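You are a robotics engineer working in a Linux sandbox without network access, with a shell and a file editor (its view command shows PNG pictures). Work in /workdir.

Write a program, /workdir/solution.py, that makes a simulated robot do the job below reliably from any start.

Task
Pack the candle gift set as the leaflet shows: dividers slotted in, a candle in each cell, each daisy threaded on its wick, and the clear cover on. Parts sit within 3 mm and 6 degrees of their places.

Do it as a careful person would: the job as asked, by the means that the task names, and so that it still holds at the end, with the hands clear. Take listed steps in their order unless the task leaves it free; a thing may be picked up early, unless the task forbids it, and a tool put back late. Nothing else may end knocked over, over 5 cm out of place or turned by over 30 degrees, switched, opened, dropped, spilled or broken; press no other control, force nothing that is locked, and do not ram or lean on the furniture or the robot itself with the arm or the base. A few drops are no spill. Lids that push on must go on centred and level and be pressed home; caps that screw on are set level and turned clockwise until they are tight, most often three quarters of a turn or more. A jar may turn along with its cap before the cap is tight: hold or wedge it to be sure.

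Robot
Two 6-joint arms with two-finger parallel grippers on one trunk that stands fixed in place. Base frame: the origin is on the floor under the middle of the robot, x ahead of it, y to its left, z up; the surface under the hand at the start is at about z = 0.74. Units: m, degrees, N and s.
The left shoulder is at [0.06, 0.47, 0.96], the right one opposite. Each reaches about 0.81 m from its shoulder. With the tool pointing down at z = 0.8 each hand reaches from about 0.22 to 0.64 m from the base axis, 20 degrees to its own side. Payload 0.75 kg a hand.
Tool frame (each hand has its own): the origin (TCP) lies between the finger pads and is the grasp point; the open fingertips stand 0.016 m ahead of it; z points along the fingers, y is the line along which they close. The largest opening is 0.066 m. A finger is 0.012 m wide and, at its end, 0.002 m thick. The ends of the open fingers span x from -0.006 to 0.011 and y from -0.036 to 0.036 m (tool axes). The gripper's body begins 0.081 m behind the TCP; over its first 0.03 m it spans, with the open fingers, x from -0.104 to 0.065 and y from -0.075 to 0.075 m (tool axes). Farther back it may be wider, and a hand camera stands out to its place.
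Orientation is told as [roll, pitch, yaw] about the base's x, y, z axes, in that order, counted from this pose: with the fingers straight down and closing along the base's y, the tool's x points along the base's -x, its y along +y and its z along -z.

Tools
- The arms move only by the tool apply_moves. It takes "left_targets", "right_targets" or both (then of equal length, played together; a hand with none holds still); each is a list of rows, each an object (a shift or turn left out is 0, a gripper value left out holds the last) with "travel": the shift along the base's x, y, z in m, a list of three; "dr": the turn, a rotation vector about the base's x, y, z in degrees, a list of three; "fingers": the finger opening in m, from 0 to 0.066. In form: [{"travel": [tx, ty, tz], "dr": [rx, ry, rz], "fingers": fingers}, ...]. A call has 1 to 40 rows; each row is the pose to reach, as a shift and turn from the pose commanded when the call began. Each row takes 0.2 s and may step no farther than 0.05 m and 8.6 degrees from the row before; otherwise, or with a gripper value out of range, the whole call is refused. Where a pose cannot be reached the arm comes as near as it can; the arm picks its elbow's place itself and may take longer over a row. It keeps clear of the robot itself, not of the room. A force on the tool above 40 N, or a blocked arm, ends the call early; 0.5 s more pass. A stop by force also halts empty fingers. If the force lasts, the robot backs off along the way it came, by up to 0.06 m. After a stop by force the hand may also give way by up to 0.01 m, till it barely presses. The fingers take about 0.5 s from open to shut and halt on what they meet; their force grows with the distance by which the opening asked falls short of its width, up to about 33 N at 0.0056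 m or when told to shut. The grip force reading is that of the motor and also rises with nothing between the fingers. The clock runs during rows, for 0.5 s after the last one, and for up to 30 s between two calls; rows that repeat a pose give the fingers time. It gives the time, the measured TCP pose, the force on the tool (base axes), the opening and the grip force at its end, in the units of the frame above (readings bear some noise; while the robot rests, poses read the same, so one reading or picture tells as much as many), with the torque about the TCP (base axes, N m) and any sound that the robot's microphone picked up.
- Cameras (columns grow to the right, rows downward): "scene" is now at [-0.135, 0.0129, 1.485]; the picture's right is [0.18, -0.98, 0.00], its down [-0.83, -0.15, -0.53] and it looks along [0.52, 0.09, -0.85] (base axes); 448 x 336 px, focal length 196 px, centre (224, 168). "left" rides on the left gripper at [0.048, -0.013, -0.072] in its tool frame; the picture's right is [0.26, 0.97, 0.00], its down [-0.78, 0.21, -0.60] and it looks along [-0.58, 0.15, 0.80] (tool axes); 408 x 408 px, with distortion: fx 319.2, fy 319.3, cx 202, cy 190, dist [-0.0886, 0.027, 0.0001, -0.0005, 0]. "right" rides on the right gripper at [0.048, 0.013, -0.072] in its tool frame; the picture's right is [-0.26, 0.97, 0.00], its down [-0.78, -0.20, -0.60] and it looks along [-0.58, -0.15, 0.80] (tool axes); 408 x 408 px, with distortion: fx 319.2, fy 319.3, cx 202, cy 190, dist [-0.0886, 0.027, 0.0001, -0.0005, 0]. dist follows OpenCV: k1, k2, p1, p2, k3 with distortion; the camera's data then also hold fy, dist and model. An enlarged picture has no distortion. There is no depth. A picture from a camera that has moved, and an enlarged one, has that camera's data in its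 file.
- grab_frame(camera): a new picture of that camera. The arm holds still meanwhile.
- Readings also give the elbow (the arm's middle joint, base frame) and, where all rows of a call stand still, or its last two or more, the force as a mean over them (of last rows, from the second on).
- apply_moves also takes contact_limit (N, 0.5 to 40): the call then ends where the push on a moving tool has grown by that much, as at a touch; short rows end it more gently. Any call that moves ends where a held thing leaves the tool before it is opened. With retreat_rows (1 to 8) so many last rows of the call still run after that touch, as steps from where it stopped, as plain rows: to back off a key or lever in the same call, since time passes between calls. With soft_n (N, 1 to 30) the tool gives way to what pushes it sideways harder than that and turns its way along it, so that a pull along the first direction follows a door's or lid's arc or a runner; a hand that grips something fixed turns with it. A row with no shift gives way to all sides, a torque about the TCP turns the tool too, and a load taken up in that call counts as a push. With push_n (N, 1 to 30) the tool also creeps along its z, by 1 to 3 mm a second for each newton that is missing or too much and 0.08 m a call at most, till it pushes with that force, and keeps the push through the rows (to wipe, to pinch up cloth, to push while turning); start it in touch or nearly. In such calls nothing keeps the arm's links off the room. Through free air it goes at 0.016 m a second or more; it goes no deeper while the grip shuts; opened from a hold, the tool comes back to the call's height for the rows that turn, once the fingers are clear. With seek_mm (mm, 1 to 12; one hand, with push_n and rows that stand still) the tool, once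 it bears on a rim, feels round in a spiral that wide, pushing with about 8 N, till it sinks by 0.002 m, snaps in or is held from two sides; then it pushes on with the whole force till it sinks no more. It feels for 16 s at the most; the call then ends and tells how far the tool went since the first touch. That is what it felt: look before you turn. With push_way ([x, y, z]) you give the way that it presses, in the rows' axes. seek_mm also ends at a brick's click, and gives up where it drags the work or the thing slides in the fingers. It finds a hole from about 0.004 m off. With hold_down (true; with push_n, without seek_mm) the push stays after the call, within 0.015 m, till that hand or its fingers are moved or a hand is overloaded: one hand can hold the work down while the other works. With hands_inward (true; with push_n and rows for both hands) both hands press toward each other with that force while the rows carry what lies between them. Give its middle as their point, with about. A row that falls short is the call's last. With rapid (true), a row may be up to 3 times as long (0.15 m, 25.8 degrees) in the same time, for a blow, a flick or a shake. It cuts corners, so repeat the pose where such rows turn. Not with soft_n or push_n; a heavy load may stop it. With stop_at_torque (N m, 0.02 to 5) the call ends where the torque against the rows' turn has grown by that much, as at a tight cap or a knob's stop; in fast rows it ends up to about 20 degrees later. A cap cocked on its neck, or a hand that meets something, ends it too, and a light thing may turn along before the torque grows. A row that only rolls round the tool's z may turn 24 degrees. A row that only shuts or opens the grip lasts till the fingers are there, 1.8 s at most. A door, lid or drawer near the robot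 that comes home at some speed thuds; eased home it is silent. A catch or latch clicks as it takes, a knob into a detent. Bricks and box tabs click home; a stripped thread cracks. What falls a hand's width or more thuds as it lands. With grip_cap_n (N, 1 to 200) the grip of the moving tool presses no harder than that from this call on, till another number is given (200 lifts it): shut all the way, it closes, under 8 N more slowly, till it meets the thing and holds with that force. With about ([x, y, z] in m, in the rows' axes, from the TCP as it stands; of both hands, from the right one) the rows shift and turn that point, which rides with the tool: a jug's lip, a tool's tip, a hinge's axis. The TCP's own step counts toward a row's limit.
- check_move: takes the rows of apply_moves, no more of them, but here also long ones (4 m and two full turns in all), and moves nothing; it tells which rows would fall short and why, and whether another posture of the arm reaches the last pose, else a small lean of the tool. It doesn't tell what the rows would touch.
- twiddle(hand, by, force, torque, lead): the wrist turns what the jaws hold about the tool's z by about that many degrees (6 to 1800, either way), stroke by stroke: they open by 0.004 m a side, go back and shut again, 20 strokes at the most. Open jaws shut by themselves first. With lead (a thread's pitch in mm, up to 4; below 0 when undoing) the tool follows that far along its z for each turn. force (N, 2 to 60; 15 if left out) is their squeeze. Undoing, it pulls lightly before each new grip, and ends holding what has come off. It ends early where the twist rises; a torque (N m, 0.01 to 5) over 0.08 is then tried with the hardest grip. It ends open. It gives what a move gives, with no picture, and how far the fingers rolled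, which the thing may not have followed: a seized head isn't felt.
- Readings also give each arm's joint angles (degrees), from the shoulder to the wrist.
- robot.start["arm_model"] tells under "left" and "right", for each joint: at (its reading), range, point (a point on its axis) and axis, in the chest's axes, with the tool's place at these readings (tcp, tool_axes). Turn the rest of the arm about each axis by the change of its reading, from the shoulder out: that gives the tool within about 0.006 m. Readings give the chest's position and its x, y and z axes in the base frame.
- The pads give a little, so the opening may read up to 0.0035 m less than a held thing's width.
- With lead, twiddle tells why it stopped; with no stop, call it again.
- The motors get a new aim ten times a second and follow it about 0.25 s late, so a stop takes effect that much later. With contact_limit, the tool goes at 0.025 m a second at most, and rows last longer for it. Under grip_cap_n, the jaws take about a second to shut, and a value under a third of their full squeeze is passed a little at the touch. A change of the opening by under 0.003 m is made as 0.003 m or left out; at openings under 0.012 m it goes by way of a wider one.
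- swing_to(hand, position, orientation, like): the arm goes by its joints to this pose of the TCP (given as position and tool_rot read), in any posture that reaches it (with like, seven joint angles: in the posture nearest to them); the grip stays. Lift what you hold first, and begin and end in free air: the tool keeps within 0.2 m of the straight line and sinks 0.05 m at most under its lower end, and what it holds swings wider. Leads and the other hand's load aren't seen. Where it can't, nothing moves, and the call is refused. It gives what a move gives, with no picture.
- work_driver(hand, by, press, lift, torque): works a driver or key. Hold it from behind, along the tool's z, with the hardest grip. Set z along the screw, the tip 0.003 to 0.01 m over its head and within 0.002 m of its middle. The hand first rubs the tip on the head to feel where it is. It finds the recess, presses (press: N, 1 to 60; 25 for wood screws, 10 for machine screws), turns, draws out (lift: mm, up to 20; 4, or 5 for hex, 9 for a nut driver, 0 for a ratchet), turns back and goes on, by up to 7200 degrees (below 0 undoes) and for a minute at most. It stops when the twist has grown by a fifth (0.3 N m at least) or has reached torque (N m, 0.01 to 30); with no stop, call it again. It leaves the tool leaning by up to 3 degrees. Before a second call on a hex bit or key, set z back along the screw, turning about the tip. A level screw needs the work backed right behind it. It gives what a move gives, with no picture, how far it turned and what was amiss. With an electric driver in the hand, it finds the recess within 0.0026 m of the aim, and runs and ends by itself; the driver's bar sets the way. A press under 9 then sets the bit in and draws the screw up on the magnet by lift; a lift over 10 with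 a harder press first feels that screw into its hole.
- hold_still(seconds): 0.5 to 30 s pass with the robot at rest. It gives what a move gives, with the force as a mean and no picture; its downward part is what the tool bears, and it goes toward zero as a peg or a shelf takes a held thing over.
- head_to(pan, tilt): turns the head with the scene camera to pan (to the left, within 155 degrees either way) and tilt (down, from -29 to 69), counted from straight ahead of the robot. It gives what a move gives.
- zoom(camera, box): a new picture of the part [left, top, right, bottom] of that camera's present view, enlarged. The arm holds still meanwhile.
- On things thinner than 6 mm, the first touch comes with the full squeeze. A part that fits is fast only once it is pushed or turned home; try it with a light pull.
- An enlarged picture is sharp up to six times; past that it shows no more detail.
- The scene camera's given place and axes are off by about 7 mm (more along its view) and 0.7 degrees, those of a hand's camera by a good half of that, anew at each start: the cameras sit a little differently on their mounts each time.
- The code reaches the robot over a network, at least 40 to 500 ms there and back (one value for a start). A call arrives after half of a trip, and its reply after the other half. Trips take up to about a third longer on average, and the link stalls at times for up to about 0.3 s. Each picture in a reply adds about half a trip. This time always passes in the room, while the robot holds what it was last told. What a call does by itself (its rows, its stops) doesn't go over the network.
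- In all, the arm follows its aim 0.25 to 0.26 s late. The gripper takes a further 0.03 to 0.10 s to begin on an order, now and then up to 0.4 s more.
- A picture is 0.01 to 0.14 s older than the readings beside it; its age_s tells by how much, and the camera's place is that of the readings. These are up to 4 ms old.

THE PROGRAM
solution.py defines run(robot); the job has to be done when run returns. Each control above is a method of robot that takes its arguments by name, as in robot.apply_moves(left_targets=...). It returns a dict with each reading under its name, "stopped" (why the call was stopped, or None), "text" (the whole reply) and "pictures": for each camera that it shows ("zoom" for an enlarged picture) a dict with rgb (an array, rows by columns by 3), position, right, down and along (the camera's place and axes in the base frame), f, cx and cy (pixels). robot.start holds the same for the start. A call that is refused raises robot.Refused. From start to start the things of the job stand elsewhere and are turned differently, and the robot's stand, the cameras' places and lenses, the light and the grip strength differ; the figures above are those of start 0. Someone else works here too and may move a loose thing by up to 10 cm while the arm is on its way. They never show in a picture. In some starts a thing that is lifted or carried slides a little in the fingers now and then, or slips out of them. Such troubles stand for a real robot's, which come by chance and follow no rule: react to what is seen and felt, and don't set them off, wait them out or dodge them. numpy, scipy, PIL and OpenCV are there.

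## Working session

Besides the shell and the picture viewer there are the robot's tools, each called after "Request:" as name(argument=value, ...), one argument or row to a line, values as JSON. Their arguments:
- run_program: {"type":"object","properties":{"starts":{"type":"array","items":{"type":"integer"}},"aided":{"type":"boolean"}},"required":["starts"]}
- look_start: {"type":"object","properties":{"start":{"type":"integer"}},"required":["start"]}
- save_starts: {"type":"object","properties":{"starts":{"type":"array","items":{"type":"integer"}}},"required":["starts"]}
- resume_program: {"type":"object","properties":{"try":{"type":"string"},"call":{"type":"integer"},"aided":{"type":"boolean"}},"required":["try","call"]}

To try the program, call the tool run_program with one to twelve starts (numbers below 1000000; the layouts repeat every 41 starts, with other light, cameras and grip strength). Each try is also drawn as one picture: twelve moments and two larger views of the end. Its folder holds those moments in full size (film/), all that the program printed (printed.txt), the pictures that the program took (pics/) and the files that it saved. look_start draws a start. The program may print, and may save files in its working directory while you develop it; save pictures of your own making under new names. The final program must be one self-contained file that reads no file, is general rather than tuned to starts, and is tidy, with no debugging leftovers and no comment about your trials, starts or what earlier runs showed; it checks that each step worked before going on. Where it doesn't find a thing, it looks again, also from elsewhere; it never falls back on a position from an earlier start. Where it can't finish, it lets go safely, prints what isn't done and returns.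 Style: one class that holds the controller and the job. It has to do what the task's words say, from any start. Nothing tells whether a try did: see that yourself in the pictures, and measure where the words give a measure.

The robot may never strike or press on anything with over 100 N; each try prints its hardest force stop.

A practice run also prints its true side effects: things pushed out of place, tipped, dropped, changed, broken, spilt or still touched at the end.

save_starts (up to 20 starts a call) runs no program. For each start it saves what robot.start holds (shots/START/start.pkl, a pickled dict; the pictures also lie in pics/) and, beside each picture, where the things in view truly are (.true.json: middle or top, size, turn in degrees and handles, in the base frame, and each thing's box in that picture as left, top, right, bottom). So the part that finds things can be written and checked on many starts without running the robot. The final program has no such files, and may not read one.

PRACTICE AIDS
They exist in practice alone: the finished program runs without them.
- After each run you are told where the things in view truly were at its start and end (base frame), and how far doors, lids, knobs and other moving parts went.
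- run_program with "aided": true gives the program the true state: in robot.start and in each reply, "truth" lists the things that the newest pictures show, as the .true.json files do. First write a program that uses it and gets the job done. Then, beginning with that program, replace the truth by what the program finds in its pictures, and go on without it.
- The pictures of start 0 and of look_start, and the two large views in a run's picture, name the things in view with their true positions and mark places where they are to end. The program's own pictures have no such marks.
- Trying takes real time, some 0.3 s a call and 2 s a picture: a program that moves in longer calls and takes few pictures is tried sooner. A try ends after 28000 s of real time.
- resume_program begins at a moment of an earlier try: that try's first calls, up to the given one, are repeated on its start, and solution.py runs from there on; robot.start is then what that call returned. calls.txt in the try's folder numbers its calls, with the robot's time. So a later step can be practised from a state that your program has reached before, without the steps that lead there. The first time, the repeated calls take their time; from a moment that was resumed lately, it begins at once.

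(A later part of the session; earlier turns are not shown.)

View /workdir/tmp/a.png

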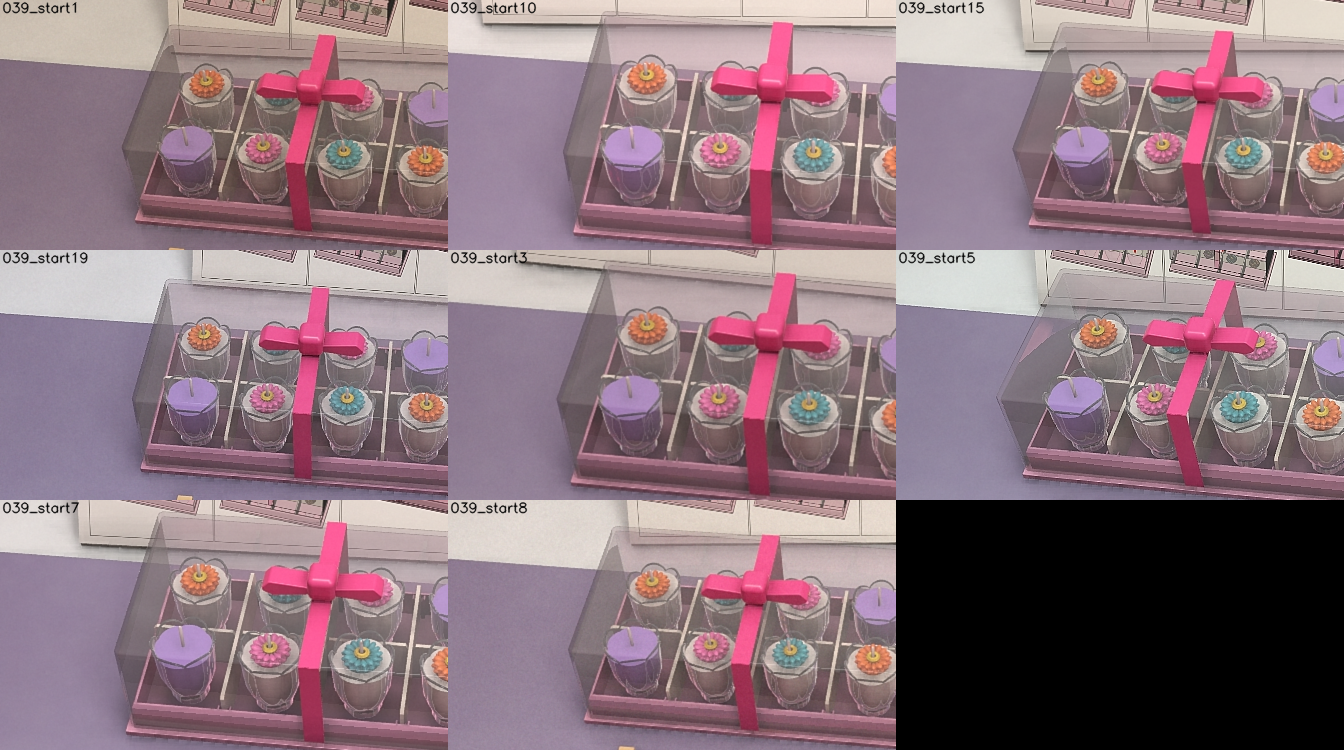

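```bash
cd /workdir && ls && wc -l src/* dev/* && cat build.py && cat src/a_base.py
```

```text
an1.py
an10.py
an11.py
an12.py
an13.py
an14.py
an15.py
an16.py
an17.py
an18.py
an19.py
an2.py
an20.py
an3.py
an4.py
an5.py
an6.py
an7.py
an8.py
an9.py
build.py
cal1.py
dev
ends.py
fing.py
geo.py
geo1.py
geo2.py
geo3.py
kin.py
lg.py
lib0.py
load.py
mont.py
pics
pk.py
plot.py
runs
score.py
shots
show.py
solution.py
src
start0
t14.py
t15.py
t16.py
t17.py
t18.py
tmp
vis.py
  327 src/a_base.py
  292 src/b_models.py
  140 src/c_arms.py
  139 src/d_room.py
  240 src/e_motion.py
  209 src/f_find.py
  263 src/g_job.py
   76 dev/base.py
   10 dev/div.py
    6 dev/full.py
   13 dev/go_on.py
    1 dev/reset.py
    9 dev/t19.py
   23 dev/t20.py
   11 dev/t22.py
   21 dev/t24.py
    7 dev/t25.py
   11 dev/t26.py
    4 dev/t28.py
   16 dev/t34.py
    6 dev/t36.py
 1824 total
import sys,glob,pickle,zlib,base64
# build.py [dev files...] [state.pk] -> solution.py
text=''.join(open(f).read() for f in sorted(glob.glob('/workdir/src/*.py')))
for f in sys.argv[1:]:
    if f.endswith('.pk'):
        d=pickle.load(open(f,'rb'))
        for v in [d['head']]+[a.lens for a in d['arms']]: v.rgb=v.tone=None
        text+='\nSTATE=%r\n'%base64.b64encode(zlib.compress(pickle.dumps(d)))
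    else: text+='\n\n'+open(f).read()
open('/workdir/solution.py','w').write(text)
compile(text,'solution.py','exec'); print(len(text.splitlines()),'lines')
"""Pack the candle gift set: dividers, candles, daisies and the clear cover.

Lengths are in metres, angles in degrees, and poses are 4 x 4 matrices. A "step" is a
shift and a rotation vector, six numbers in the axes of the pose that it is applied to.
"""
from functools import lru_cache
from itertools import product
from types import SimpleNamespace as Bag

import cv2
import numpy as np
from numpy.linalg import inv, norm
from scipy.spatial.transform import Rotation

BOARD, TABLE = 0.749, 0.740         # heights of the work board and of the table under it
UP = np.array([0.0, 0.0, 1.0])
DOWN = np.diag([-1.0, 1.0, -1.0])   # axes of a tool that points straight down
TIP = 0.016                         # the fingertips stand this far ahead of the TCP
WRIST = 0.2                         # the wrist lies this far behind the TCP
WIDE = 0.066


# ---------------------------------------------------------------------------- geometry

def turn(vector):
    return cv2.Rodrigues(np.radians(np.asarray(vector, float)))[0]


def pose(place=(0.0, 0.0, 0.0), axes=np.eye(3)):
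    result = np.eye(4)
    result[:3, :3], result[:3, 3] = axes, place
    return result


def level(x, y, z, yaw=0.0):
    return pose((x, y, z), turn((0, 0, yaw)))


def stepped(start, step):
    return start @ pose(step[:3], turn(step[3:]))


def step_between(start, end):
    relative = inv(start) @ end
    return np.r_[relative[:3, 3], Rotation.from_matrix(relative[:3, :3]).as_rotvec(degrees=True)]


def shifted(start, shift):
    return pose(start[:3, 3] + shift, start[:3, :3])


def twisted(frame, angle):
    return stepped(frame, (0, 0, 0, 0, 0, angle))


def untwisted(frame, like):
    """The frame, turned about its own z to lie nearest to another."""
    return twisted(frame, step_between(frame, like)[5])


def carry(frame, points):
    return np.asarray(points, float) @ frame[:3, :3].T + frame[:3, 3]


def unit(vectors):
    return vectors / np.maximum(norm(vectors, axis=-1, keepdims=True), 1e-12)


def heading(vector):
    return np.degrees(np.arctan2(vector[1], vector[0]))


def tilt_of(frame):
    return np.degrees(np.arccos(np.clip(frame[2, 2], -1, 1)))


def circle(radius, height, angles):
    angles = np.radians(angles)
    return np.stack(np.broadcast_arrays(radius * np.cos(angles), radius * np.sin(angles), height), -1)


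def lattice(xs, ys, zs):
    return np.array(list(product(np.atleast_1d(xs), np.atleast_1d(ys), np.atleast_1d(zs))), float)


HULL = np.vstack([lattice((-0.105, 0.04), (-0.078, 0.078), -0.076), lattice(0.07, (-0.03, 0.03), -0.064)])


def gripper_gap(points, opening):
    """Rough distance from points, given in the tool frame, to the gripper."""
    x, y, back = points[..., 0], np.abs(points[..., 1]), TIP - points[..., 2]
    up = np.clip(back, 0, 0.06)
    finger = np.max([-back, opening / 2 - y, 0.95 * (y - opening / 2 - 0.0015 - 0.4 * up),
                     0.9 * (x - 0.004 - 0.5 * up), 0.9 * (-x - 0.004 - 0.4 * up)], axis=0)
    body = np.max([0.092 - back, y - 0.078, x - 0.04, -x - 0.105], axis=0)
    camera = np.max([0.08 - back, y - 0.03, x - 0.07, -x], axis=0)
    return np.min([finger, body, camera], axis=0)


# ---------------------------------------------------------------------------- pictures

def camera_pose(picture):
    u, _, v = np.linalg.svd(np.array([picture["right"], picture["down"], picture["along"]], float).T)
    return pose(picture["position"], u @ v)


def make_view(picture, place):
    """A picture with its lens and the camera's pose.

    `tone` is its logarithm, `grain` the doubled direction of its edges, and `free` marks the usable pixels.
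    """
    tone = np.log(cv2.GaussianBlur(np.asarray(picture["rgb"], np.float32), (0, 0), 0.6) + 8)
    x, y = (cv2.Sobel(tone, cv2.CV_32F, 1 - k, k, scale=0.125) for k in (0, 1))
    grain = np.stack([(x * x - y * y).sum(2), (2 * x * y).sum(2)], -1) / ((x * x + y * y).sum(2, keepdims=True) + 0.0016)
    return Bag(rgb=np.asarray(picture["rgb"]), tone=tone, slopes=(x, y), grain=grain, free=np.ones(tone.shape[:2], np.float32), pose=place,
               focal=np.array([picture["f"], picture.get("fy", picture["f"])]),
               centre=np.array([picture["cx"], picture["cy"]]) - 0.5,
               lens=np.array(picture.get("dist", np.zeros(5)), float))


def project(view, points):
    local = (points - view.pose[:3, 3]) @ view.pose[:3, :3]
    xy = local[..., :2] / np.maximum(local[..., 2:], 1e-3)
    if view.lens.any():
        k1, k2, p1, p2, k3 = view.lens
        x, y = xy[..., 0], xy[..., 1]
        r2 = np.minimum(x * x + y * y, 1.5)
        gain = 1 + r2 * (k1 + r2 * (k2 + r2 * k3))
        xy = np.stack([x * gain + 2 * p1 * x * y + p2 * (r2 + 2 * x * x),
                       y * gain + 2 * p2 * x * y + p1 * (r2 + 2 * y * y)], -1)
    return xy * view.focal + view.centre


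def rays(view, pixels):
    flat = (np.asarray(pixels, float).reshape(-1, 1, 2) - view.centre) / view.focal
    xy = cv2.undistortPoints(flat, np.eye(3), view.lens).reshape(-1, 2)
    return unit(np.c_[xy, np.ones(len(xy))] @ view.pose[:3, :3].T).reshape(np.shape(pixels)[:-1] + (3,))


def sample(image, pixels):
    """Interpolated values of an image; zero outside it."""
    flat = np.asarray(pixels, np.float32).reshape(-1, 2)
    count = len(flat)
    flat = np.vstack([flat, np.zeros((1024 - count % 1024, 2), np.float32)]).reshape(-1, 1024, 2)
    values = cv2.remap(image, flat, None, cv2.INTER_LINEAR).reshape((-1,) + image.shape[2:])
    return values[:count].reshape(np.shape(pixels)[:-1] + image.shape[2:])


def pixel_size(view, point):
    return norm(point - view.pose[:3, 3]) / view.focal[0]


def copied(view):
    return Bag(**{**vars(view), "free": view.free.copy()})


def off_centre(view, points):
    """How far points lie from a view's middle: 0.5 is its border."""
    return np.abs(project(view, points) / view.free.shape[::-1] - 0.5).max(-1)


def hide_points(view, points):
    """Rule out the part of a view that a convex body with these points covers."""
    ahead = (points - view.pose[:3, 3]) @ view.pose[:3, 2] > 0.01
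    if ahead.any():
        outline = cv2.convexHull(np.clip(project(view, points[ahead]), -9000, 9000).astype(np.int32))
        cv2.fillConvexPoly(view.free, outline, 0)
        cv2.polylines(view.free, [outline], True, 0, 3)


def hide_edges(view, model, place):
    points, tangents, _ = model(view, place)
    ends = project(view, carry(place, points[:, None] + np.array([[-0.007], [0.007]]) * tangents[:, None]))
    cv2.polylines(view.free, np.clip(ends, -9000, 9000).round().astype(np.int32), False, 0, 4)


def hide_fingers(view, tool, opening):
    blade = np.linspace([(-2.7, -0.2, 16), (7, -0.2, 16), (7, 2.5, 16)], [(-24.5, 5.6, -45), (10, 12, -45), (19.6, 28, -45)], 8)
    finger = 1e-3 * np.vstack([*blade, (-12, 80, -30), (-60, 80, -50), (-60, 12, -50)]) + (0, opening / 2, 0)
    pair = np.array([finger, finger * (1, -1, 1)])
    for solid in pair if opening > 0.008 else [np.vstack(pair)]:
        hide_points(view, carry(tool, solid))


def hide_arms(view):
    """Rule out the nearly black arms in the view of another camera."""
    light = cv2.blur(view.rgb.max(2), (3, 3))
    view.free[cv2.erode(light, np.ones((5, 5), np.uint8)) < 0.36 * np.median(light)] = 0


# ---------------------------------------------------------------------------- fitting
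# A model is a function of a view and a pose. It gives the thing's edges that show in the
# view: points and tangents in the thing's own frame, and the change of colour across each,
# which is zero for an edge that may be lighter on either side.

def edge_normals(view, place, points, tangents):
    pixels = project(view, carry(place, points))
    along = project(view, carry(place, points + 1e-4 * tangents)) - pixels
    return pixels, unit(along[:, ::-1] * [-1, 1])


def usable_edges(view, model, place):
    points, tangents, change = model(view, place)
    pixels, normals = edge_normals(view, place, points, tangents)
    keep = (sample(view.free, pixels + 2 * normals) > 0.99) & (sample(view.free, pixels - 2 * normals) > 0.99)
    return points[keep], pixels[keep], normals[keep], unit(change[keep])


def edge_offsets(view, pixels, normals, change, reach):
    """How far along each normal the picture shows that change of colour; NaN where it doesn't."""
    gap = max(1, int(reach / 5))
    along = 0.5 * np.arange(-int(2 * reach) - gap - 1, int(2 * reach) + gap + 2)
    line = pixels[:, None] + along[:, None] * normals[:, None]
    side = 1.5 * (normals[:, ::-1] * [1, -1])[:, None]
    colour = sum(np.exp(sample(view.tone, line + k * side)) for k in (-1, 0, 1))
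    either = ~change.any(1, keepdims=True)
    profile = np.einsum("nkc,nc->nk", colour / colour.mean(1, keepdims=True), change + 0.5 * either)
    free = sample(view.free, line + side) * sample(view.free, line - side) > 0.99
    slope = np.where(free[:, 2 * gap:] & free[:, :-2 * gap], profile[:, 2 * gap:] - profile[:, :-2 * gap], np.nan)
    slope = np.where(either, np.abs(slope), slope)
    before, here, after = slope[:, :-2], slope[:, 1:-1], slope[:, 2:]
    along = along[gap + 1:-gap - 1]
    peak = (here >= before) & (here > after) & (here > 0.025)
    merit = np.sqrt(np.where(peak, here, 0)) * np.exp(-(along / reach) ** 2)
    best = np.arange(len(merit)), merit.argmax(1)
    vertex = 0.25 * (before - after)[best] / np.minimum((before - 2 * here + after)[best], -1e-9)
    return np.where(merit[best] > 0, along[best[1]] + vertex, np.nan)


def fit(views, model, start, spread, reaches, prior=None, grain=0.00012):
    """Draw a model onto the edges in the views, searching `reaches` (m) to either side in turn.

    The pose may leave `prior` (or `start`) by steps spread @ u with u of about unit size.
    The result tells the pose, how sharply it is known, and what share of the edges agreed.
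    """
    spread = np.diag(spread) if np.ndim(spread) == 1 else spread
    prior = start if prior is None else prior
    u = np.linalg.lstsq(spread, step_between(prior, start), rcond=None)[0]
    probes = np.diag([1e-5] * 3 + [0.01] * 3)
    place = stepped(prior, spread @ u)
    for reach in reaches:
        found, expected = [], 0
        for view in views:
            points, pixels, normals, change = usable_edges(view, model, place)
            if len(points):
                size = pixel_size(view, carry(place, points.mean(0)))
                width = max(reach / size, 2.0)
                offsets = edge_offsets(view, pixels, normals, change, width)
                seen = np.isfinite(offsets)
                found.append((view, points[seen], (pixels + offsets[:, None] * normals)[seen], normals[seen],
                              max(width / 6, grain / size, 0.3)))
                expected += len(points)
        if sum(len(entry[1]) for entry in found) < 6:
            return Bag(pose=place, sharpness=np.zeros((6, 6)), share=0.0, count=0)

        def misses(trial):
            return np.concatenate([((project(v, carry(trial, p)) - at) * n).sum(1) / noise
                                   for v, p, at, n, noise in found])

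        for _ in range(4):
            miss = misses(place)
            slopes = np.stack([(misses(stepped(place, p)) - miss) / p.sum() for p in probes], 1)
            weighted = slopes.T / (1 + miss ** 2) * min(1, 30 / len(miss))     # neighbouring points err alike
            sharpness = weighted @ slopes
            u -= np.linalg.solve(spread.T @ sharpness @ spread + np.eye(len(u)), spread.T @ weighted @ miss + u)
            place = stepped(prior, spread @ u)
    count = int((np.abs(misses(place)) < 2).sum())
    return Bag(pose=place, sharpness=sharpness, share=count / expected, count=count)


def edge_strength(view, pixels, normals, change, width):
    """How strongly, from -1 to 1, the blurred picture shows each edge at each of many sets of pixels."""
    def blurred(image, where):
        return sample(cv2.GaussianBlur(image * view.free[..., None], (0, 0), width), pixels[:, where])

    signed, strength, (nx, ny) = change.any(1), np.zeros(pixels.shape[:2]), np.float32(normals.T)
    strength[:, signed] = 6 * width * sum(np.einsum("mnc,nc->mn", blurred(slope, signed), np.float32(change * n[:, None])[signed])
                                          for slope, n in zip(view.slopes, (nx, ny)))
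    strength[:, ~signed] = 2.5 * np.einsum("mnc,cn->mn", blurred(view.grain, ~signed), np.array([nx * nx - ny * ny, 2 * nx * ny])[:, ~signed])
    return np.tanh(strength)


def sweep(view, model, start, shifts, blur, count=70):
    """How well a model matches a view when it is moved from a pose by each of many shifts."""
    points, tangents, change = model(view, start)
    some = np.random.default_rng(0).permutation(len(points))[:count]
    if len(some) < 20:
        return np.zeros(len(shifts))
    normals = edge_normals(view, start, points[some], tangents[some])[1]
    pixels = project(view, carry(start, points[some]) + shifts[:, None])
    width = max(blur / pixel_size(view, start[:3, 3]), 0.7)
    return edge_strength(view, pixels, normals, unit(change[some]), width).mean(1)


def hunt(views, model, start, spread, blurs):
    """Search widely for a model's pose: draw many poses, keep the best, draw again among them."""
    spread = np.diag(spread) if np.ndim(spread) == 1 else spread
    chance = np.random.default_rng(0)
    draws, place = 1.3 * chance.standard_normal((2500, spread.shape[1])), start
    for blur in blurs:
        steps, merit = draws @ spread.T, -0.2 * (draws ** 2).sum(1)
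        turns = Rotation.from_rotvec(steps[:, 3:], degrees=True).as_matrix()
        for view in views:
            points, _, normals, change = usable_edges(view, model, place)
            some = chance.permutation(len(points))[:250]
            if len(some):
                pixels = project(view, carry(start, points[some] @ turns.transpose(0, 2, 1) + steps[:, None, :3]))
                width = max(blur / pixel_size(view, start[:3, 3]), 0.7)
                merit += edge_strength(view, pixels, normals[some], change[some], width).sum(1)
        best = draws[np.argsort(-merit)[:40]]
        place = stepped(start, spread @ best[0])
        scatter = chance.standard_normal((1000, 40)) @ (best - best.mean(0)) / 40 ** 0.5
        draws = np.vstack([best, best[chance.integers(0, 20, 1000)] + 0.8 * scatter])
    return place


def find(views, model, start, spread, blur, grain=0.00012):
    """Hunt for a model from a given blur down, and then fit it."""
    place = hunt(views, model, start, spread, blur * np.array([1, 0.5, 0.25, 0.15]))
    return fit(views, model, place, spread, blur * np.array([0.4, 0.2, 0.12]), start, grain)


def leeway(place, pivot, shifts, turns, spin=0.0, axes=np.eye(3)):
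    """The spread of a pose that may shift along and turn about axes through a pivot, and spin about its own z."""
    local = place[:3, :3].T @ axes
    spread = np.block([[local * shifts, np.radians(np.cross(pivot, local.T).T) * turns], [0 * local, local * turns]])
    return np.c_[spread, (0, 0, 0, 0, 0, spin)]
```

```bash
cd /workdir && cat src/b_models.py src/c_arms.py
```

```text
# ---------------------------------------------------------------------------- the things

SHADES = {  # typical colour of a side and of a top
    "tray": ((150, 80, 110), (215, 150, 185)), "board": ((100, 70, 45), (125, 115, 150)),
    "table": ((100, 100, 100), (190, 192, 195)), "wood": ((105, 80, 50), (160, 130, 90)),
    "card": ((140, 130, 120), (205, 205, 200)), "ribbon": ((170, 40, 85), (215, 55, 110)),
    "over bevel": ((185, 115, 150), (215, 150, 185)), "under bevel": ((150, 80, 110), (185, 115, 150)),
    "unknown": ((135, 120, 150), (135, 120, 150)), "screen": ((1, 1, 1), (1, 1, 1)),
}
FLOOR, WALL, PITCH = 0.005, 0.0274, 0.062   # the tray's floor and wall heights, and its cell size
CARD, THICK = 0.034, 0.0025                 # height and thickness of a divider


def box(middle, size, low, high, stuff):
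    middle, half = np.array(middle, float), np.array(size) / 2
    return np.r_[middle - half, low], np.r_[middle + half, high], stuff


def tray_boxes():
    """The tray: its floor, its walls, whose outer edge is bevelled, and the ribs that take the dividers."""
    boxes = [box((0, 0), (0.1412, 0.2652), 0, FLOOR, "tray")]
    for side in (1, -1):
        for inner, outer, top, stuff in ((0.0619, 0.0625, WALL, "tray"), (0.0625, 0.0633, WALL, "over bevel"),
                                         (0.0633, 0.0646, 0.0246, "under bevel")):
            middle, thick = side * (inner + outer) / 2, outer - inner
            boxes += [box((middle, 0), (thick, 2 * (outer + PITCH)), FLOOR, top, stuff),
                      box((0, middle + side * PITCH), (2 * outer, thick), FLOOR, top, stuff)]
        for (rib, thick, top), way in product(((0.00265, 0.0021, 0.021), (0.00425, 0.0011, 0.026)), (1, -1)):
            boxes.append(box((way * rib, side * 0.12175), (thick, 0.0043), FLOOR, top, "tray"))
            boxes += [box((side * 0.05975, k * PITCH + way * rib), (0.0043, thick), FLOOR, top, "tray") for k in (-1, 0, 1)]
    return boxes


def divider_boxes(long):
    """A divider that runs along y: a full strip, and a strip that the notches cut."""
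    length, notches = (0.246, (-PITCH, 0, PITCH)) if long else (0.122, (0,))
    ends = [-length / 2] + [n + side * 0.00155 for n in notches for side in (-1, 1)] + [length / 2]
    full, cut = (0, CARD / 2) if long else (CARD / 2, 0)
    return [box((0, 0), (THICK, length), full, full + CARD / 2, "card")] + [
        box((0, (a + b) / 2), (THICK, b - a), cut, cut + CARD / 2, "card") for a, b in zip(ends[::2], ends[1::2])]


def moved_boxes(boxes, frame):
    corners = [carry(frame, [low, high]) for low, high, _ in boxes]
    return [(c.min(0), c.max(0), b[2]) for c, b in zip(corners, boxes)]


STANDS = [level(-0.107, 0, 0)] + [level(-0.148, y, 0) for y in (-0.155, 0, 0.155)]   # on the board
SLOTS = [level(0, 0, FLOOR)] + [level(0, k * PITCH, FLOOR, 90) for k in (-1, 0, 1)]  # in the tray
GROUND = [box((0, 0), (2, 2), -0.02, 0, "board")]
TABLE_TOP = [box((0, 0), (2, 2), -0.03, TABLE - BOARD, "table")]


def stand_boxes():
    return [box(stand[:2, 3] + (side * 0.0048, end * (0.04 if k else 0.09)), (0.006, 0.012), 0, 0.012, "wood")
            for k, stand in enumerate(STANDS) for side in (1, -1) for end in (1, -1)]


def board_boxes(standing):
    """The work board and the dividers that stand on it, seen from the tray's usual place."""
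    return [box((-0.06, 0), (0.318, 0.798), TABLE - BOARD, 0, "board")] + stand_boxes() + [
        part for k in standing for part in moved_boxes(divider_boxes(k == 0), STANDS[k])]


def cast(eye, ways, low, high):
    """Distance to the first box that each ray meets, that box, and whether it meets its top."""
    scale = (1 / np.where(np.abs(ways) < 1e-9, 1e-9, ways)).T[..., None]
    a, b = scale * (low - eye).T[:, None], scale * (high - eye).T[:, None]
    entries = np.minimum(a, b)
    enter = entries.max(0)
    distance = np.where((enter < np.maximum(a, b).min(0)) & (enter > 0), enter, 9.0)
    first = np.arange(len(ways)), distance.argmin(1)
    return distance[first], first[1], entries[2][first] == enter[first]


def box_model(boxes, scenery=(), spacing=0.004):
    """Model of a thing made of boxes. Scenery stands behind it or hides it, and isn't fitted."""
    points, tangents = [], []
    for low, high, stuff in boxes:
        for axis, corner in product(range(3), product((0, 1), repeat=2)):
            length = high[axis] - low[axis]
            if length > 0.004:
                count, margin = int(length / (spacing * (3 if stuff == "board" else 1))) + 1, min(0.003 / length, 0.3)
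                part = np.tile(np.insert(np.array(corner, float), axis, 0), (count, 1))
                part[:, axis] = np.linspace(margin, 1 - margin, count)
                points.append(low + part * (high - low))
                tangents.append(np.tile(np.eye(3)[axis], (count, 1)))
    points, tangents = np.vstack(points), np.vstack(tangents)
    every = list(boxes) + list(scenery) + [box((0, 0), (4, 4), -0.3, -0.2, "unknown")]
    low, high = (np.array([b[k] for b in every]) for k in (0, 1))
    shades = np.log(np.array([SHADES[b[2]] for b in every]) + 8.0)
    screens = np.array([b[2] == "screen" for b in every])

    def model(view, place):
        pixels, normals = edge_normals(view, place, points, tangents)
        near = np.flatnonzero(sample(view.free, pixels) > 0.99)
        if not len(near):
            return points[near], tangents[near], points[near]
        eye = carry(inv(place), view.pose[:3, 3])
        (d1, box1, top1), (d2, box2, top2) = (
            cast(eye, rays(view, pixels[near] + side * normals[near]) @ place[:3, :3], low, high) for side in (0.2, -0.2))
        change = shades[box1, top1.astype(int)] - shades[box2, top2.astype(int)]
        shown = np.abs(np.minimum(d1, d2) - norm(points[near] - eye, axis=1)) < 0.002
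        shown &= (norm(change, axis=1) > 0.1) & ~screens[box1] & ~screens[box2]
        return points[near[shown]], tangents[near[shown]], change[shown]

    return model


def finger_model(opening):
    """The outline of the two fingers as the hand's own camera sees it, in the tool frame."""
    outline = 1e-3 * np.array([(-17.03, 3.85, -24), (-2.73, -0.1, 16), (6.97, -0.03, 16),
                               (6.97, 2.32, 16), (13.19, 14.8, -14)]) + (0, opening / 2, 0)
    points, tangents = [], []
    for side, (k, count) in product((1, -1), ((0, 24), (1, 7), (3, 20))):
        a, b = outline[k:k + 2] * (1, side, 1)
        points.append(np.linspace(a, b, count + 2)[1:-1])
        tangents.append(np.tile(side * unit(b - a), (count, 1)))
    points, tangents = np.vstack(points), np.vstack(tangents)
    return lambda view, place: (points, tangents, -np.ones_like(points))


RING = np.arange(2.5, 360, 5)
OUT, ALONG = circle(1, 0, RING), circle(1, 0, RING + 90)
WAX, WICK = 0.0491, 0.0691          # heights of a candle's wax and of its wick's tip
GLASS = (0, 0.007, 0.014, 0.021, 0.032, 0.047), (0.0123, 0.0128, 0.0168, 0.0193, 0.0205, 0.021)    # heights, radii
LID = 0.082                         # height of the cover's top
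DARKER = -np.ones(3)
TINTS = {   # how each colour stands out from what is around it
    "ivory": (0.3, 1, 0.3), "lilac": (0, -1, 1), "ribbon": (0.35, -1, -0.55), "card": (-0.2, 1, -0.5),
    "orange": (0.8, 0, -1), "pink": (1, -1, 0), "teal": (-1, 0.6, 0.3),
}


def facing(view, place, parts):
    """A model's edges out of parts: points, tangents, a way across, the change of colour that way, which show."""
    points, tangents, across, change = (
        np.vstack([np.broadcast_to(part[k], part[0].shape)[np.broadcast_to(part[4], len(part[0]))] for part in parts])
        for k in range(4))
    if not len(points):
        return points, tangents, change
    pixels, normals = edge_normals(view, place, points, tangents)
    side = ((project(view, carry(place, points + 1e-4 * across)) - pixels) * normals).sum(1)
    clear = (np.abs(side) * pixel_size(view, place[:3, 3]) > 2e-5) | ~change.any(1)
    return points[clear], tangents[clear], (np.sign(side)[:, None] * change)[clear]


def lobed(radius, swell, height, rise):
    """Points and tangents of a curve that follows a candle's six lobes."""
    def curve(angles):
        lobe = np.abs(np.cos(np.radians(3 * angles)))
        return circle(radius + swell * lobe ** 0.53, height + rise * lobe ** 0.6, angles)
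    return curve(RING), unit(curve(RING + 0.5) - curve(RING - 0.5))


def candle_model(colour, packed):
    """The wax, the wick and the glass; the rim doesn't stand out once the candle is packed in its dark cell."""
    wax, outer, inner = lobed(0.01866, 0.00133, WAX, 0), *(lobed(r, 0.00187, 0.0492, 0.00587) for r in (0.02084, 0.01896))
    heights = np.linspace(0.002, 0.046, 23)[:, None]

    def model(view, place):
        eye = carry(inv(place), view.pose[:3, 3])
        way, side = unit(eye - WAX * UP), unit(np.cross(UP, eye))
        near, above = OUT @ way, way[2] > 0.15
        shadow = inner[0] + (inner[0] - eye) * (inner[0][:, 2:] - WAX) / max(eye[2] - 0.056, 0.001)
        gap = ((shadow - wax[0]) * OUT).sum(1)
        lying, stem = tilt_of(place) > 30, np.linspace(WAX + 0.002, WICK - 0.002, 8)[:, None] * UP
        tint, rim = np.array(TINTS[colour]) * (not lying), DARKER * above
        parts = [(*wax, -OUT, tint, above & (gap > 0.0012 * (not packed))), (*inner, -OUT, -DARKER if lying else tint, above & (gap < 0))]
        if not packed:
            parts += [(*outer, -OUT, rim, (way[2] > -0.15) | (near > -0.1)), (*inner, OUT, rim, above & (gap > 0))]
        shown = way[2] > -0.3 if lying else above & ((stem[:, 2] - WAX) * norm(way[:2]) < 0.018 * way[2])
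        parts += [(stem + 0.00123 * k * side, UP, k * side, tint, shown) for k in (1, -1)]
        parts += [(circle(0.00123, WAX, RING), ALONG, OUT, tint, above & (near > 0) & (RING % 30 < 5))]
        if lying and way[2] < 0.75:
            profile = [heights * UP + np.interp(heights, *GLASS) * k * side for k in (1, -1)]
            parts += [(edge, unit(np.gradient(edge, axis=0)), -k * side, DARKER * (heights < 0.006), True) for edge, k in zip(profile, (1, -1))]
            parts += [(circle(0.0123, 0, RING), ALONG, UP, DARKER, (near * way[2] > 0) & (RING % 10 < 5)),
                      (circle(0.0128, 0.007, RING), ALONG, -UP, DARKER, (near > 0.2) & (RING % 10 < 5)),
                      (*wax, UP, tint, (near > 0.3) & (RING % 10 < 5))]
        return facing(view, place, parts)

    return model


def daisy_model(colour):
    hub = {"orange": (0, 1, -0.3), "pink": (0.2, 1, -1), "teal": (1, 0.2, -1)}[colour]

    def model(view, place):
        near = OUT @ unit(carry(inv(place), view.pose[:3, 3]))
        return facing(view, place, [(circle(0.00202, 0.009, RING), ALONG, OUT, (1, 1, 0.2), RING % 10 < 5),
                                    (circle(0.00511, 0.00833, RING), ALONG, -OUT, hub, near < 0.1),
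                                    (circle(0.00511, 0.0067, RING), ALONG, -OUT, hub, near > 0.3)])

    return model


def prism(outline, half, axis):
    """The corners of the two faces of a body that is an outline (in mm) drawn out along an axis."""
    return 1e-3 * np.array([np.insert(np.array(outline, float), axis, end, 1) for end in (-half, half)])


def outline_model(prisms, tint, spacing):
    """Model of a thing of one colour that is made of prisms: its outline against whatever lies behind."""
    rims, points, tangents = [], [], []
    for faces in prisms:
        following = np.roll(faces, -1, 1)
        counts = (norm(following[0] - faces[0], axis=1) / 0.012).astype(int) + 1
        rims.append(np.hstack([np.linspace(faces[:, k], following[:, k], n, False, axis=1) for k, n in enumerate(counts)]))
        for a, b in list(zip(faces.reshape(-1, 3), following.reshape(-1, 3))) + list(zip(*faces)):
            count = int(2 * (norm(b - a) / spacing) ** 0.6) + 1
            points.append(np.linspace(a, b, count + 2)[1:-1])
            tangents.append(np.tile(unit(b - a), (count, 1)))
    points, tangents = np.vstack(points), np.vstack(tangents)

    def model(view, place):
        cover = np.zeros(2 * np.array(view.free.shape), np.uint8)
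        for rim in rims:
            world = carry(place, rim)
            ahead = ((world - view.pose[:3, 3]) @ view.pose[:3, 2] > 0.02).all(0)
            corners = np.round(32 * project(view, world)).astype(np.int32)
            for k in np.flatnonzero(ahead & np.roll(ahead, 1)):
                cv2.fillConvexPoly(cover, corners[[0, 0, 1, 1], [k - 1, k, k, k - 1]], 255, shift=4)
            for face in corners[:, ahead] if ahead.any() else ():
                cv2.fillPoly(cover, [face.copy()], 255, shift=4)
        pixels, normals = edge_normals(view, place, points, tangents)
        side = np.subtract(*(sample(cover, 2 * (pixels + k * normals)) / 255 for k in (1.2, -1.2)))
        shown = (np.abs(side) > 0.9) & ((carry(place, points) - view.pose[:3, 3]) @ view.pose[:3, 2] > 0.03)
        return points[shown], tangents[shown], side[shown, None] * np.array(tint)

    return model


def card_model(long):
    """A divider, with its cut corners and the funnels of its notches."""
    half, notches = (123, (-62, 0, 62)) if long else (61, (0,))
    notch = np.array([(-3.55, 34), (-1.55, 29), (-1.55, 17), (1.55, 17), (1.55, 29), (3.55, 34)])
    end = np.array([(half - 2, 34), (half, 32), (half, 2), (half - 2, 0)])
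    outline = np.vstack([notch + (y, 0) for y in notches] + [end, end[::-1] * (-1, 1)])
    return outline_model([prism(outline if long else (0, 34) - outline, 500 * THICK, 0)], TINTS["card"], 0.0012)


def ribbon_prisms():
    """The ribbon that runs round the cover, with its knot and two loops."""
    strips = [[(-69.1, 82), (69.1, 82), (69.1, 81), (-69.1, 81)]]
    strips += [[(x, 2.5), (x, 82), (x * 0.99, 82), (x * 0.99, 2.5)] for x in (-69.1, 69.1)]
    loop = np.array([(8, 86), (8, 92), (35, 95), (40, 92), (41, 88), (39, 84), (35, 83)])
    knot = [(-10, 82), (-10, 97), (-6, 101), (6, 101), (10, 97), (10, 82)]
    return [prism(strip, 7, 1) for strip in strips] + [prism(loop * (k, 1), 8, 0) for k in (1, -1)] + [prism(knot, 10, 0)]


@lru_cache(maxsize=None)
def model_of(kind, colour, packed=False):
    if kind == "cover":
        return outline_model(ribbon_prisms(), TINTS[colour], 0.0025)
    if colour == "card":
        return card_model(kind == "long divider")
    return daisy_model(colour) if kind == "daisy" else candle_model(colour, packed)


def colour_seen(view, kind, place):
    """The colour of a daisy's petals or of a candle's wax."""
    ring = circle(0.009, 0.006 if kind == "daisy" else WAX - 0.003, RING)
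    red, green, blue = np.median(sample(view.tone, project(view, carry(place, ring))), axis=0)
    if kind == "daisy":
        return "teal" if red < green else "orange" if blue < green else "pink"
    return "lilac" if (red + blue) / 2 - green > 0.23 else "ivory"


def fitted_tray(slots):
    return tray_boxes() + [part for k in slots for part in moved_boxes(divider_boxes(k == 0), SLOTS[k])]


@lru_cache(maxsize=None)
def tray_model(slots):
    return box_model(fitted_tray(slots), GROUND)


def screened(model, boxes, frame):
    """A model without the edges that some boxes hide."""
    low, high = (np.array([b[k] for b in boxes]) for k in (0, 1))

    def shown(view, place):
        points, tangents, change = model(view, place)
        eye = carry(inv(frame), view.pose[:3, 3])
        ways = carry(inv(frame) @ place, points) - eye
        keep = cast(eye, unit(ways), low, high)[0] > norm(ways, axis=1) + 0.002
        return points[keep], tangents[keep], change[keep]

    return shown


# ---------------------------------------------------------------------------- the arms

JOINTS = [0, 1, 3, 4, 5, 6]     # the third of the seven joints is fixed
REACH = 0.594                   # the farthest that the wrist goes from the shoulder
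TRUNK = 0.185                   # the gripper's hull has to stay ahead of this x
# How far an arm may differ from its readings: joint zeros, a step of its foot, a step of its tool.
DOUBT = np.array([0.5, 0.7, 1.0, 2.5, 2.5, 2.5, 0.015, 0.015, 0.006, 0.1, 0.1, 1.0] + [0.001] * 3 + [0.2] * 3)


def read_pose(reply, hand):
    axes = Rotation.from_euler("xyz", reply[hand + "_tool_rot"], degrees=True).as_matrix() @ DOWN
    return pose(reply[hand + "_position"], axes)


def make_arm(start, hand):
    model, chest = start["arm_model"][hand], np.array(start["chest position"])
    u, _, v = np.linalg.svd(np.array(model["tool_axes"]).T)
    points, picture = np.array(model["point"])[JOINTS] + chest, start["pictures"][hand]
    mount = inv(read_pose(start, hand)) @ camera_pose(picture)
    return Bag(hand=hand, points=points, axes=unit(np.array(model["axis"])[JOINTS]), shoulder=points[1],
               zero=np.array(model["at"])[JOINTS], home=pose(model["tcp"] + chest, u @ v),
               limits=np.array(model["range"])[JOINTS], errors=np.zeros(18), spread=np.diag(DOUBT),
               stated_mount=mount, mount=mount, lens=make_view(picture, mount),
               command=read_pose(start, hand), held=None, failures=[])


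def forward(arm, joints):
    """The tool's pose as it would be read, and its shift and turn per degree of each joint."""
    frame, axes, points = np.eye(4), np.empty((6, 3)), np.empty((6, 3))
    for k in range(6):
        axes[k], points[k] = frame[:3, :3] @ arm.axes[k], carry(frame, arm.points[k])
        spin = turn(arm.axes[k] * (joints[k] - arm.zero[k]))
        frame = frame @ pose(arm.points[k] - spin @ arm.points[k], spin)
    frame = frame @ arm.home
    return frame, np.vstack([np.radians(np.cross(axes, frame[:3, 3] - points)).T, axes.T])


def inverse(arm, goal, joints):
    for _ in range(40):
        frame, slopes = forward(arm, joints)
        miss = step_between(frame, goal).reshape(2, 3) @ frame[:3, :3].T
        change = np.linalg.lstsq(slopes, miss.ravel(), rcond=None)[0]
        joints = joints + change * min(1, 15 / max(np.abs(change).max(), 1e-9))
        if np.abs(change).max() < 1e-3:
            return joints
    return None


def foot_of(arm, errors):
    shoulder = pose(arm.shoulder)
    return stepped(shoulder, errors[6:12]) @ inv(shoulder)


def true_tool(arm, joints, errors=None):
    errors = arm.errors if errors is None else errors
    return stepped(foot_of(arm, errors) @ forward(arm, joints + errors[:6])[0], errors[12:])


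def wrist_of(arm, tool):
    """The wrist's place from the shoulder, and the tool's roll out of the arm's plane."""
    wrist = tool[:3, 3] - WRIST * tool[:3, 2] - arm.shoulder - arm.errors[6:9]
    across = np.cross(UP, wrist)
    return wrist, np.degrees(np.arctan2(-across @ tool[:3, 0], across @ tool[:3, 1]))


def joints_for(arm, tool, near=None):
    """The joint readings at which the tool truly has this pose; None if there are none."""
    if near is None:
        wrist, roll = wrist_of(arm, tool)
        near = np.array([arm.axes[0, 2] * heading(wrist), 20, 80, 0, 60, -roll * arm.axes[5] @ arm.home[:3, 2]])
    goal = inv(foot_of(arm, arm.errors)) @ tool @ inv(stepped(np.eye(4), arm.errors[12:]))
    joints = inverse(arm, goal, near + arm.errors[:6])
    return None if joints is None else joints - arm.errors[:6]


def workable(arm, joints):
    """Whether a posture keeps off the trunk, off the joints' limits and off the wrist's dead point."""
    if joints is None:
        return False
    tool = forward(arm, joints)[0]
    wrist = carry(tool, (0, 0, -WRIST)) - arm.shoulder
    return (norm(wrist) < REACH and norm(wrist[:2]) > 0.2 and carry(tool, HULL)[:, 0].min() > TRUNK
            and joints[4] > 18 and abs(joints[3]) < 100
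            and (np.abs(joints - arm.limits.mean(1)) < np.diff(arm.limits)[:, 0] / 2 - 4).all())


def line(arm, joints, tool):
    """Postures that lead the tool straight from a posture to a pose; None if it can't follow."""
    start, postures = true_tool(arm, joints), [joints]
    step = step_between(start, tool)
    for share in np.linspace(0, 1, int(norm(step[:3]) / 0.02 + norm(step[3:]) / 10) + 2)[1:]:
        postures.append(joints_for(arm, stepped(start, share * step), postures[-1]))
        if postures[-1] is None:
            return None
    return np.array(postures)


def leaning(bearing, lean, roll=0.0):
    """Axes of a tool whose tip leans from straight down toward a compass bearing."""
    return turn((0, 0, bearing)) @ turn((0, -lean, 0)) @ DOWN @ turn((0, 0, roll))


def motor_lead(arm, joints, ways):
    """How far the motors must be told beyond a posture, against weight and against friction."""
    tool, slopes = forward(arm, joints)
    levers = np.degrees(slopes[2])
    wrist_lever = norm((tool[:3, 3] - WRIST * tool[:3, 2] - arm.shoulder)[:2])
    sag = np.array([0, 0.066 - 2.4 * wrist_lever, -0.47, 2.6 * levers[3], 0.9 * levers[4], 0])
    return sag + ways * np.array([0.13, 0.22 - 0.55 * sag[1], 0.38, 0, 0, 0])


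def seen_slopes(arm, joints, thing):
    """A fixed thing's pose in the hand camera's frame, and how it changes with the arm's errors."""
    seen = [inv(true_tool(arm, joints, arm.errors + probe) @ arm.mount) @ thing
            for probe in np.vstack([np.zeros(18), np.diag(DOUBT * 1e-3)])]
    return seen[0], np.stack([step_between(seen[0], other) for other in seen[1:]], 1) / (DOUBT * 1e-3)


def calibrate(arm, sightings, thing):
    """Find the arm's errors that best explain its sightings of a thing at a known place."""
    slack = np.diag(np.square([0.00025] * 3 + [0.1] * 3))
    for lap in range(4):
        normal, pull = np.diag(DOUBT ** -2), arm.errors / DOUBT ** 2
        for sighting in sightings:
            seen, slopes = seen_slopes(arm, sighting.joints, thing)
            miss = step_between(sighting.seen, seen)
            weight = sighting.sharpness @ inv(np.eye(6) + slack @ sighting.sharpness)
            sighting.strain = miss @ weight @ miss
            weight = weight / (1 + (lap > 1) * sighting.strain / 25)
            normal, pull = normal + slopes.T @ weight @ slopes, pull + slopes.T @ weight @ miss
        arm.errors = arm.errors - np.linalg.solve(normal, pull)
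    arm.spread = np.linalg.cholesky(inv(normal))


# Views of the board for learning an arm: the point aimed at, the tool's bearing, lean and roll, the range.
STUDIES = [(-0.05, 0.03, 0, 5, 0, 0.33), (-0.08, 0.1, 30, 20, 0, 0.3), (-0.06, 0.0, -50, 0, 0, 0.26),
           (-0.1, 0.12, 0, -15, 0, 0.24), (-0.06, 0.08, 0, 12, 80, 0.24), (-0.06, 0.05, 0, 12, -90, 0.24),
           (-0.02, -0.06, 0, 25, 0, 0.24), (-0.1, -0.08, 45, 5, 0, 0.22)]
```

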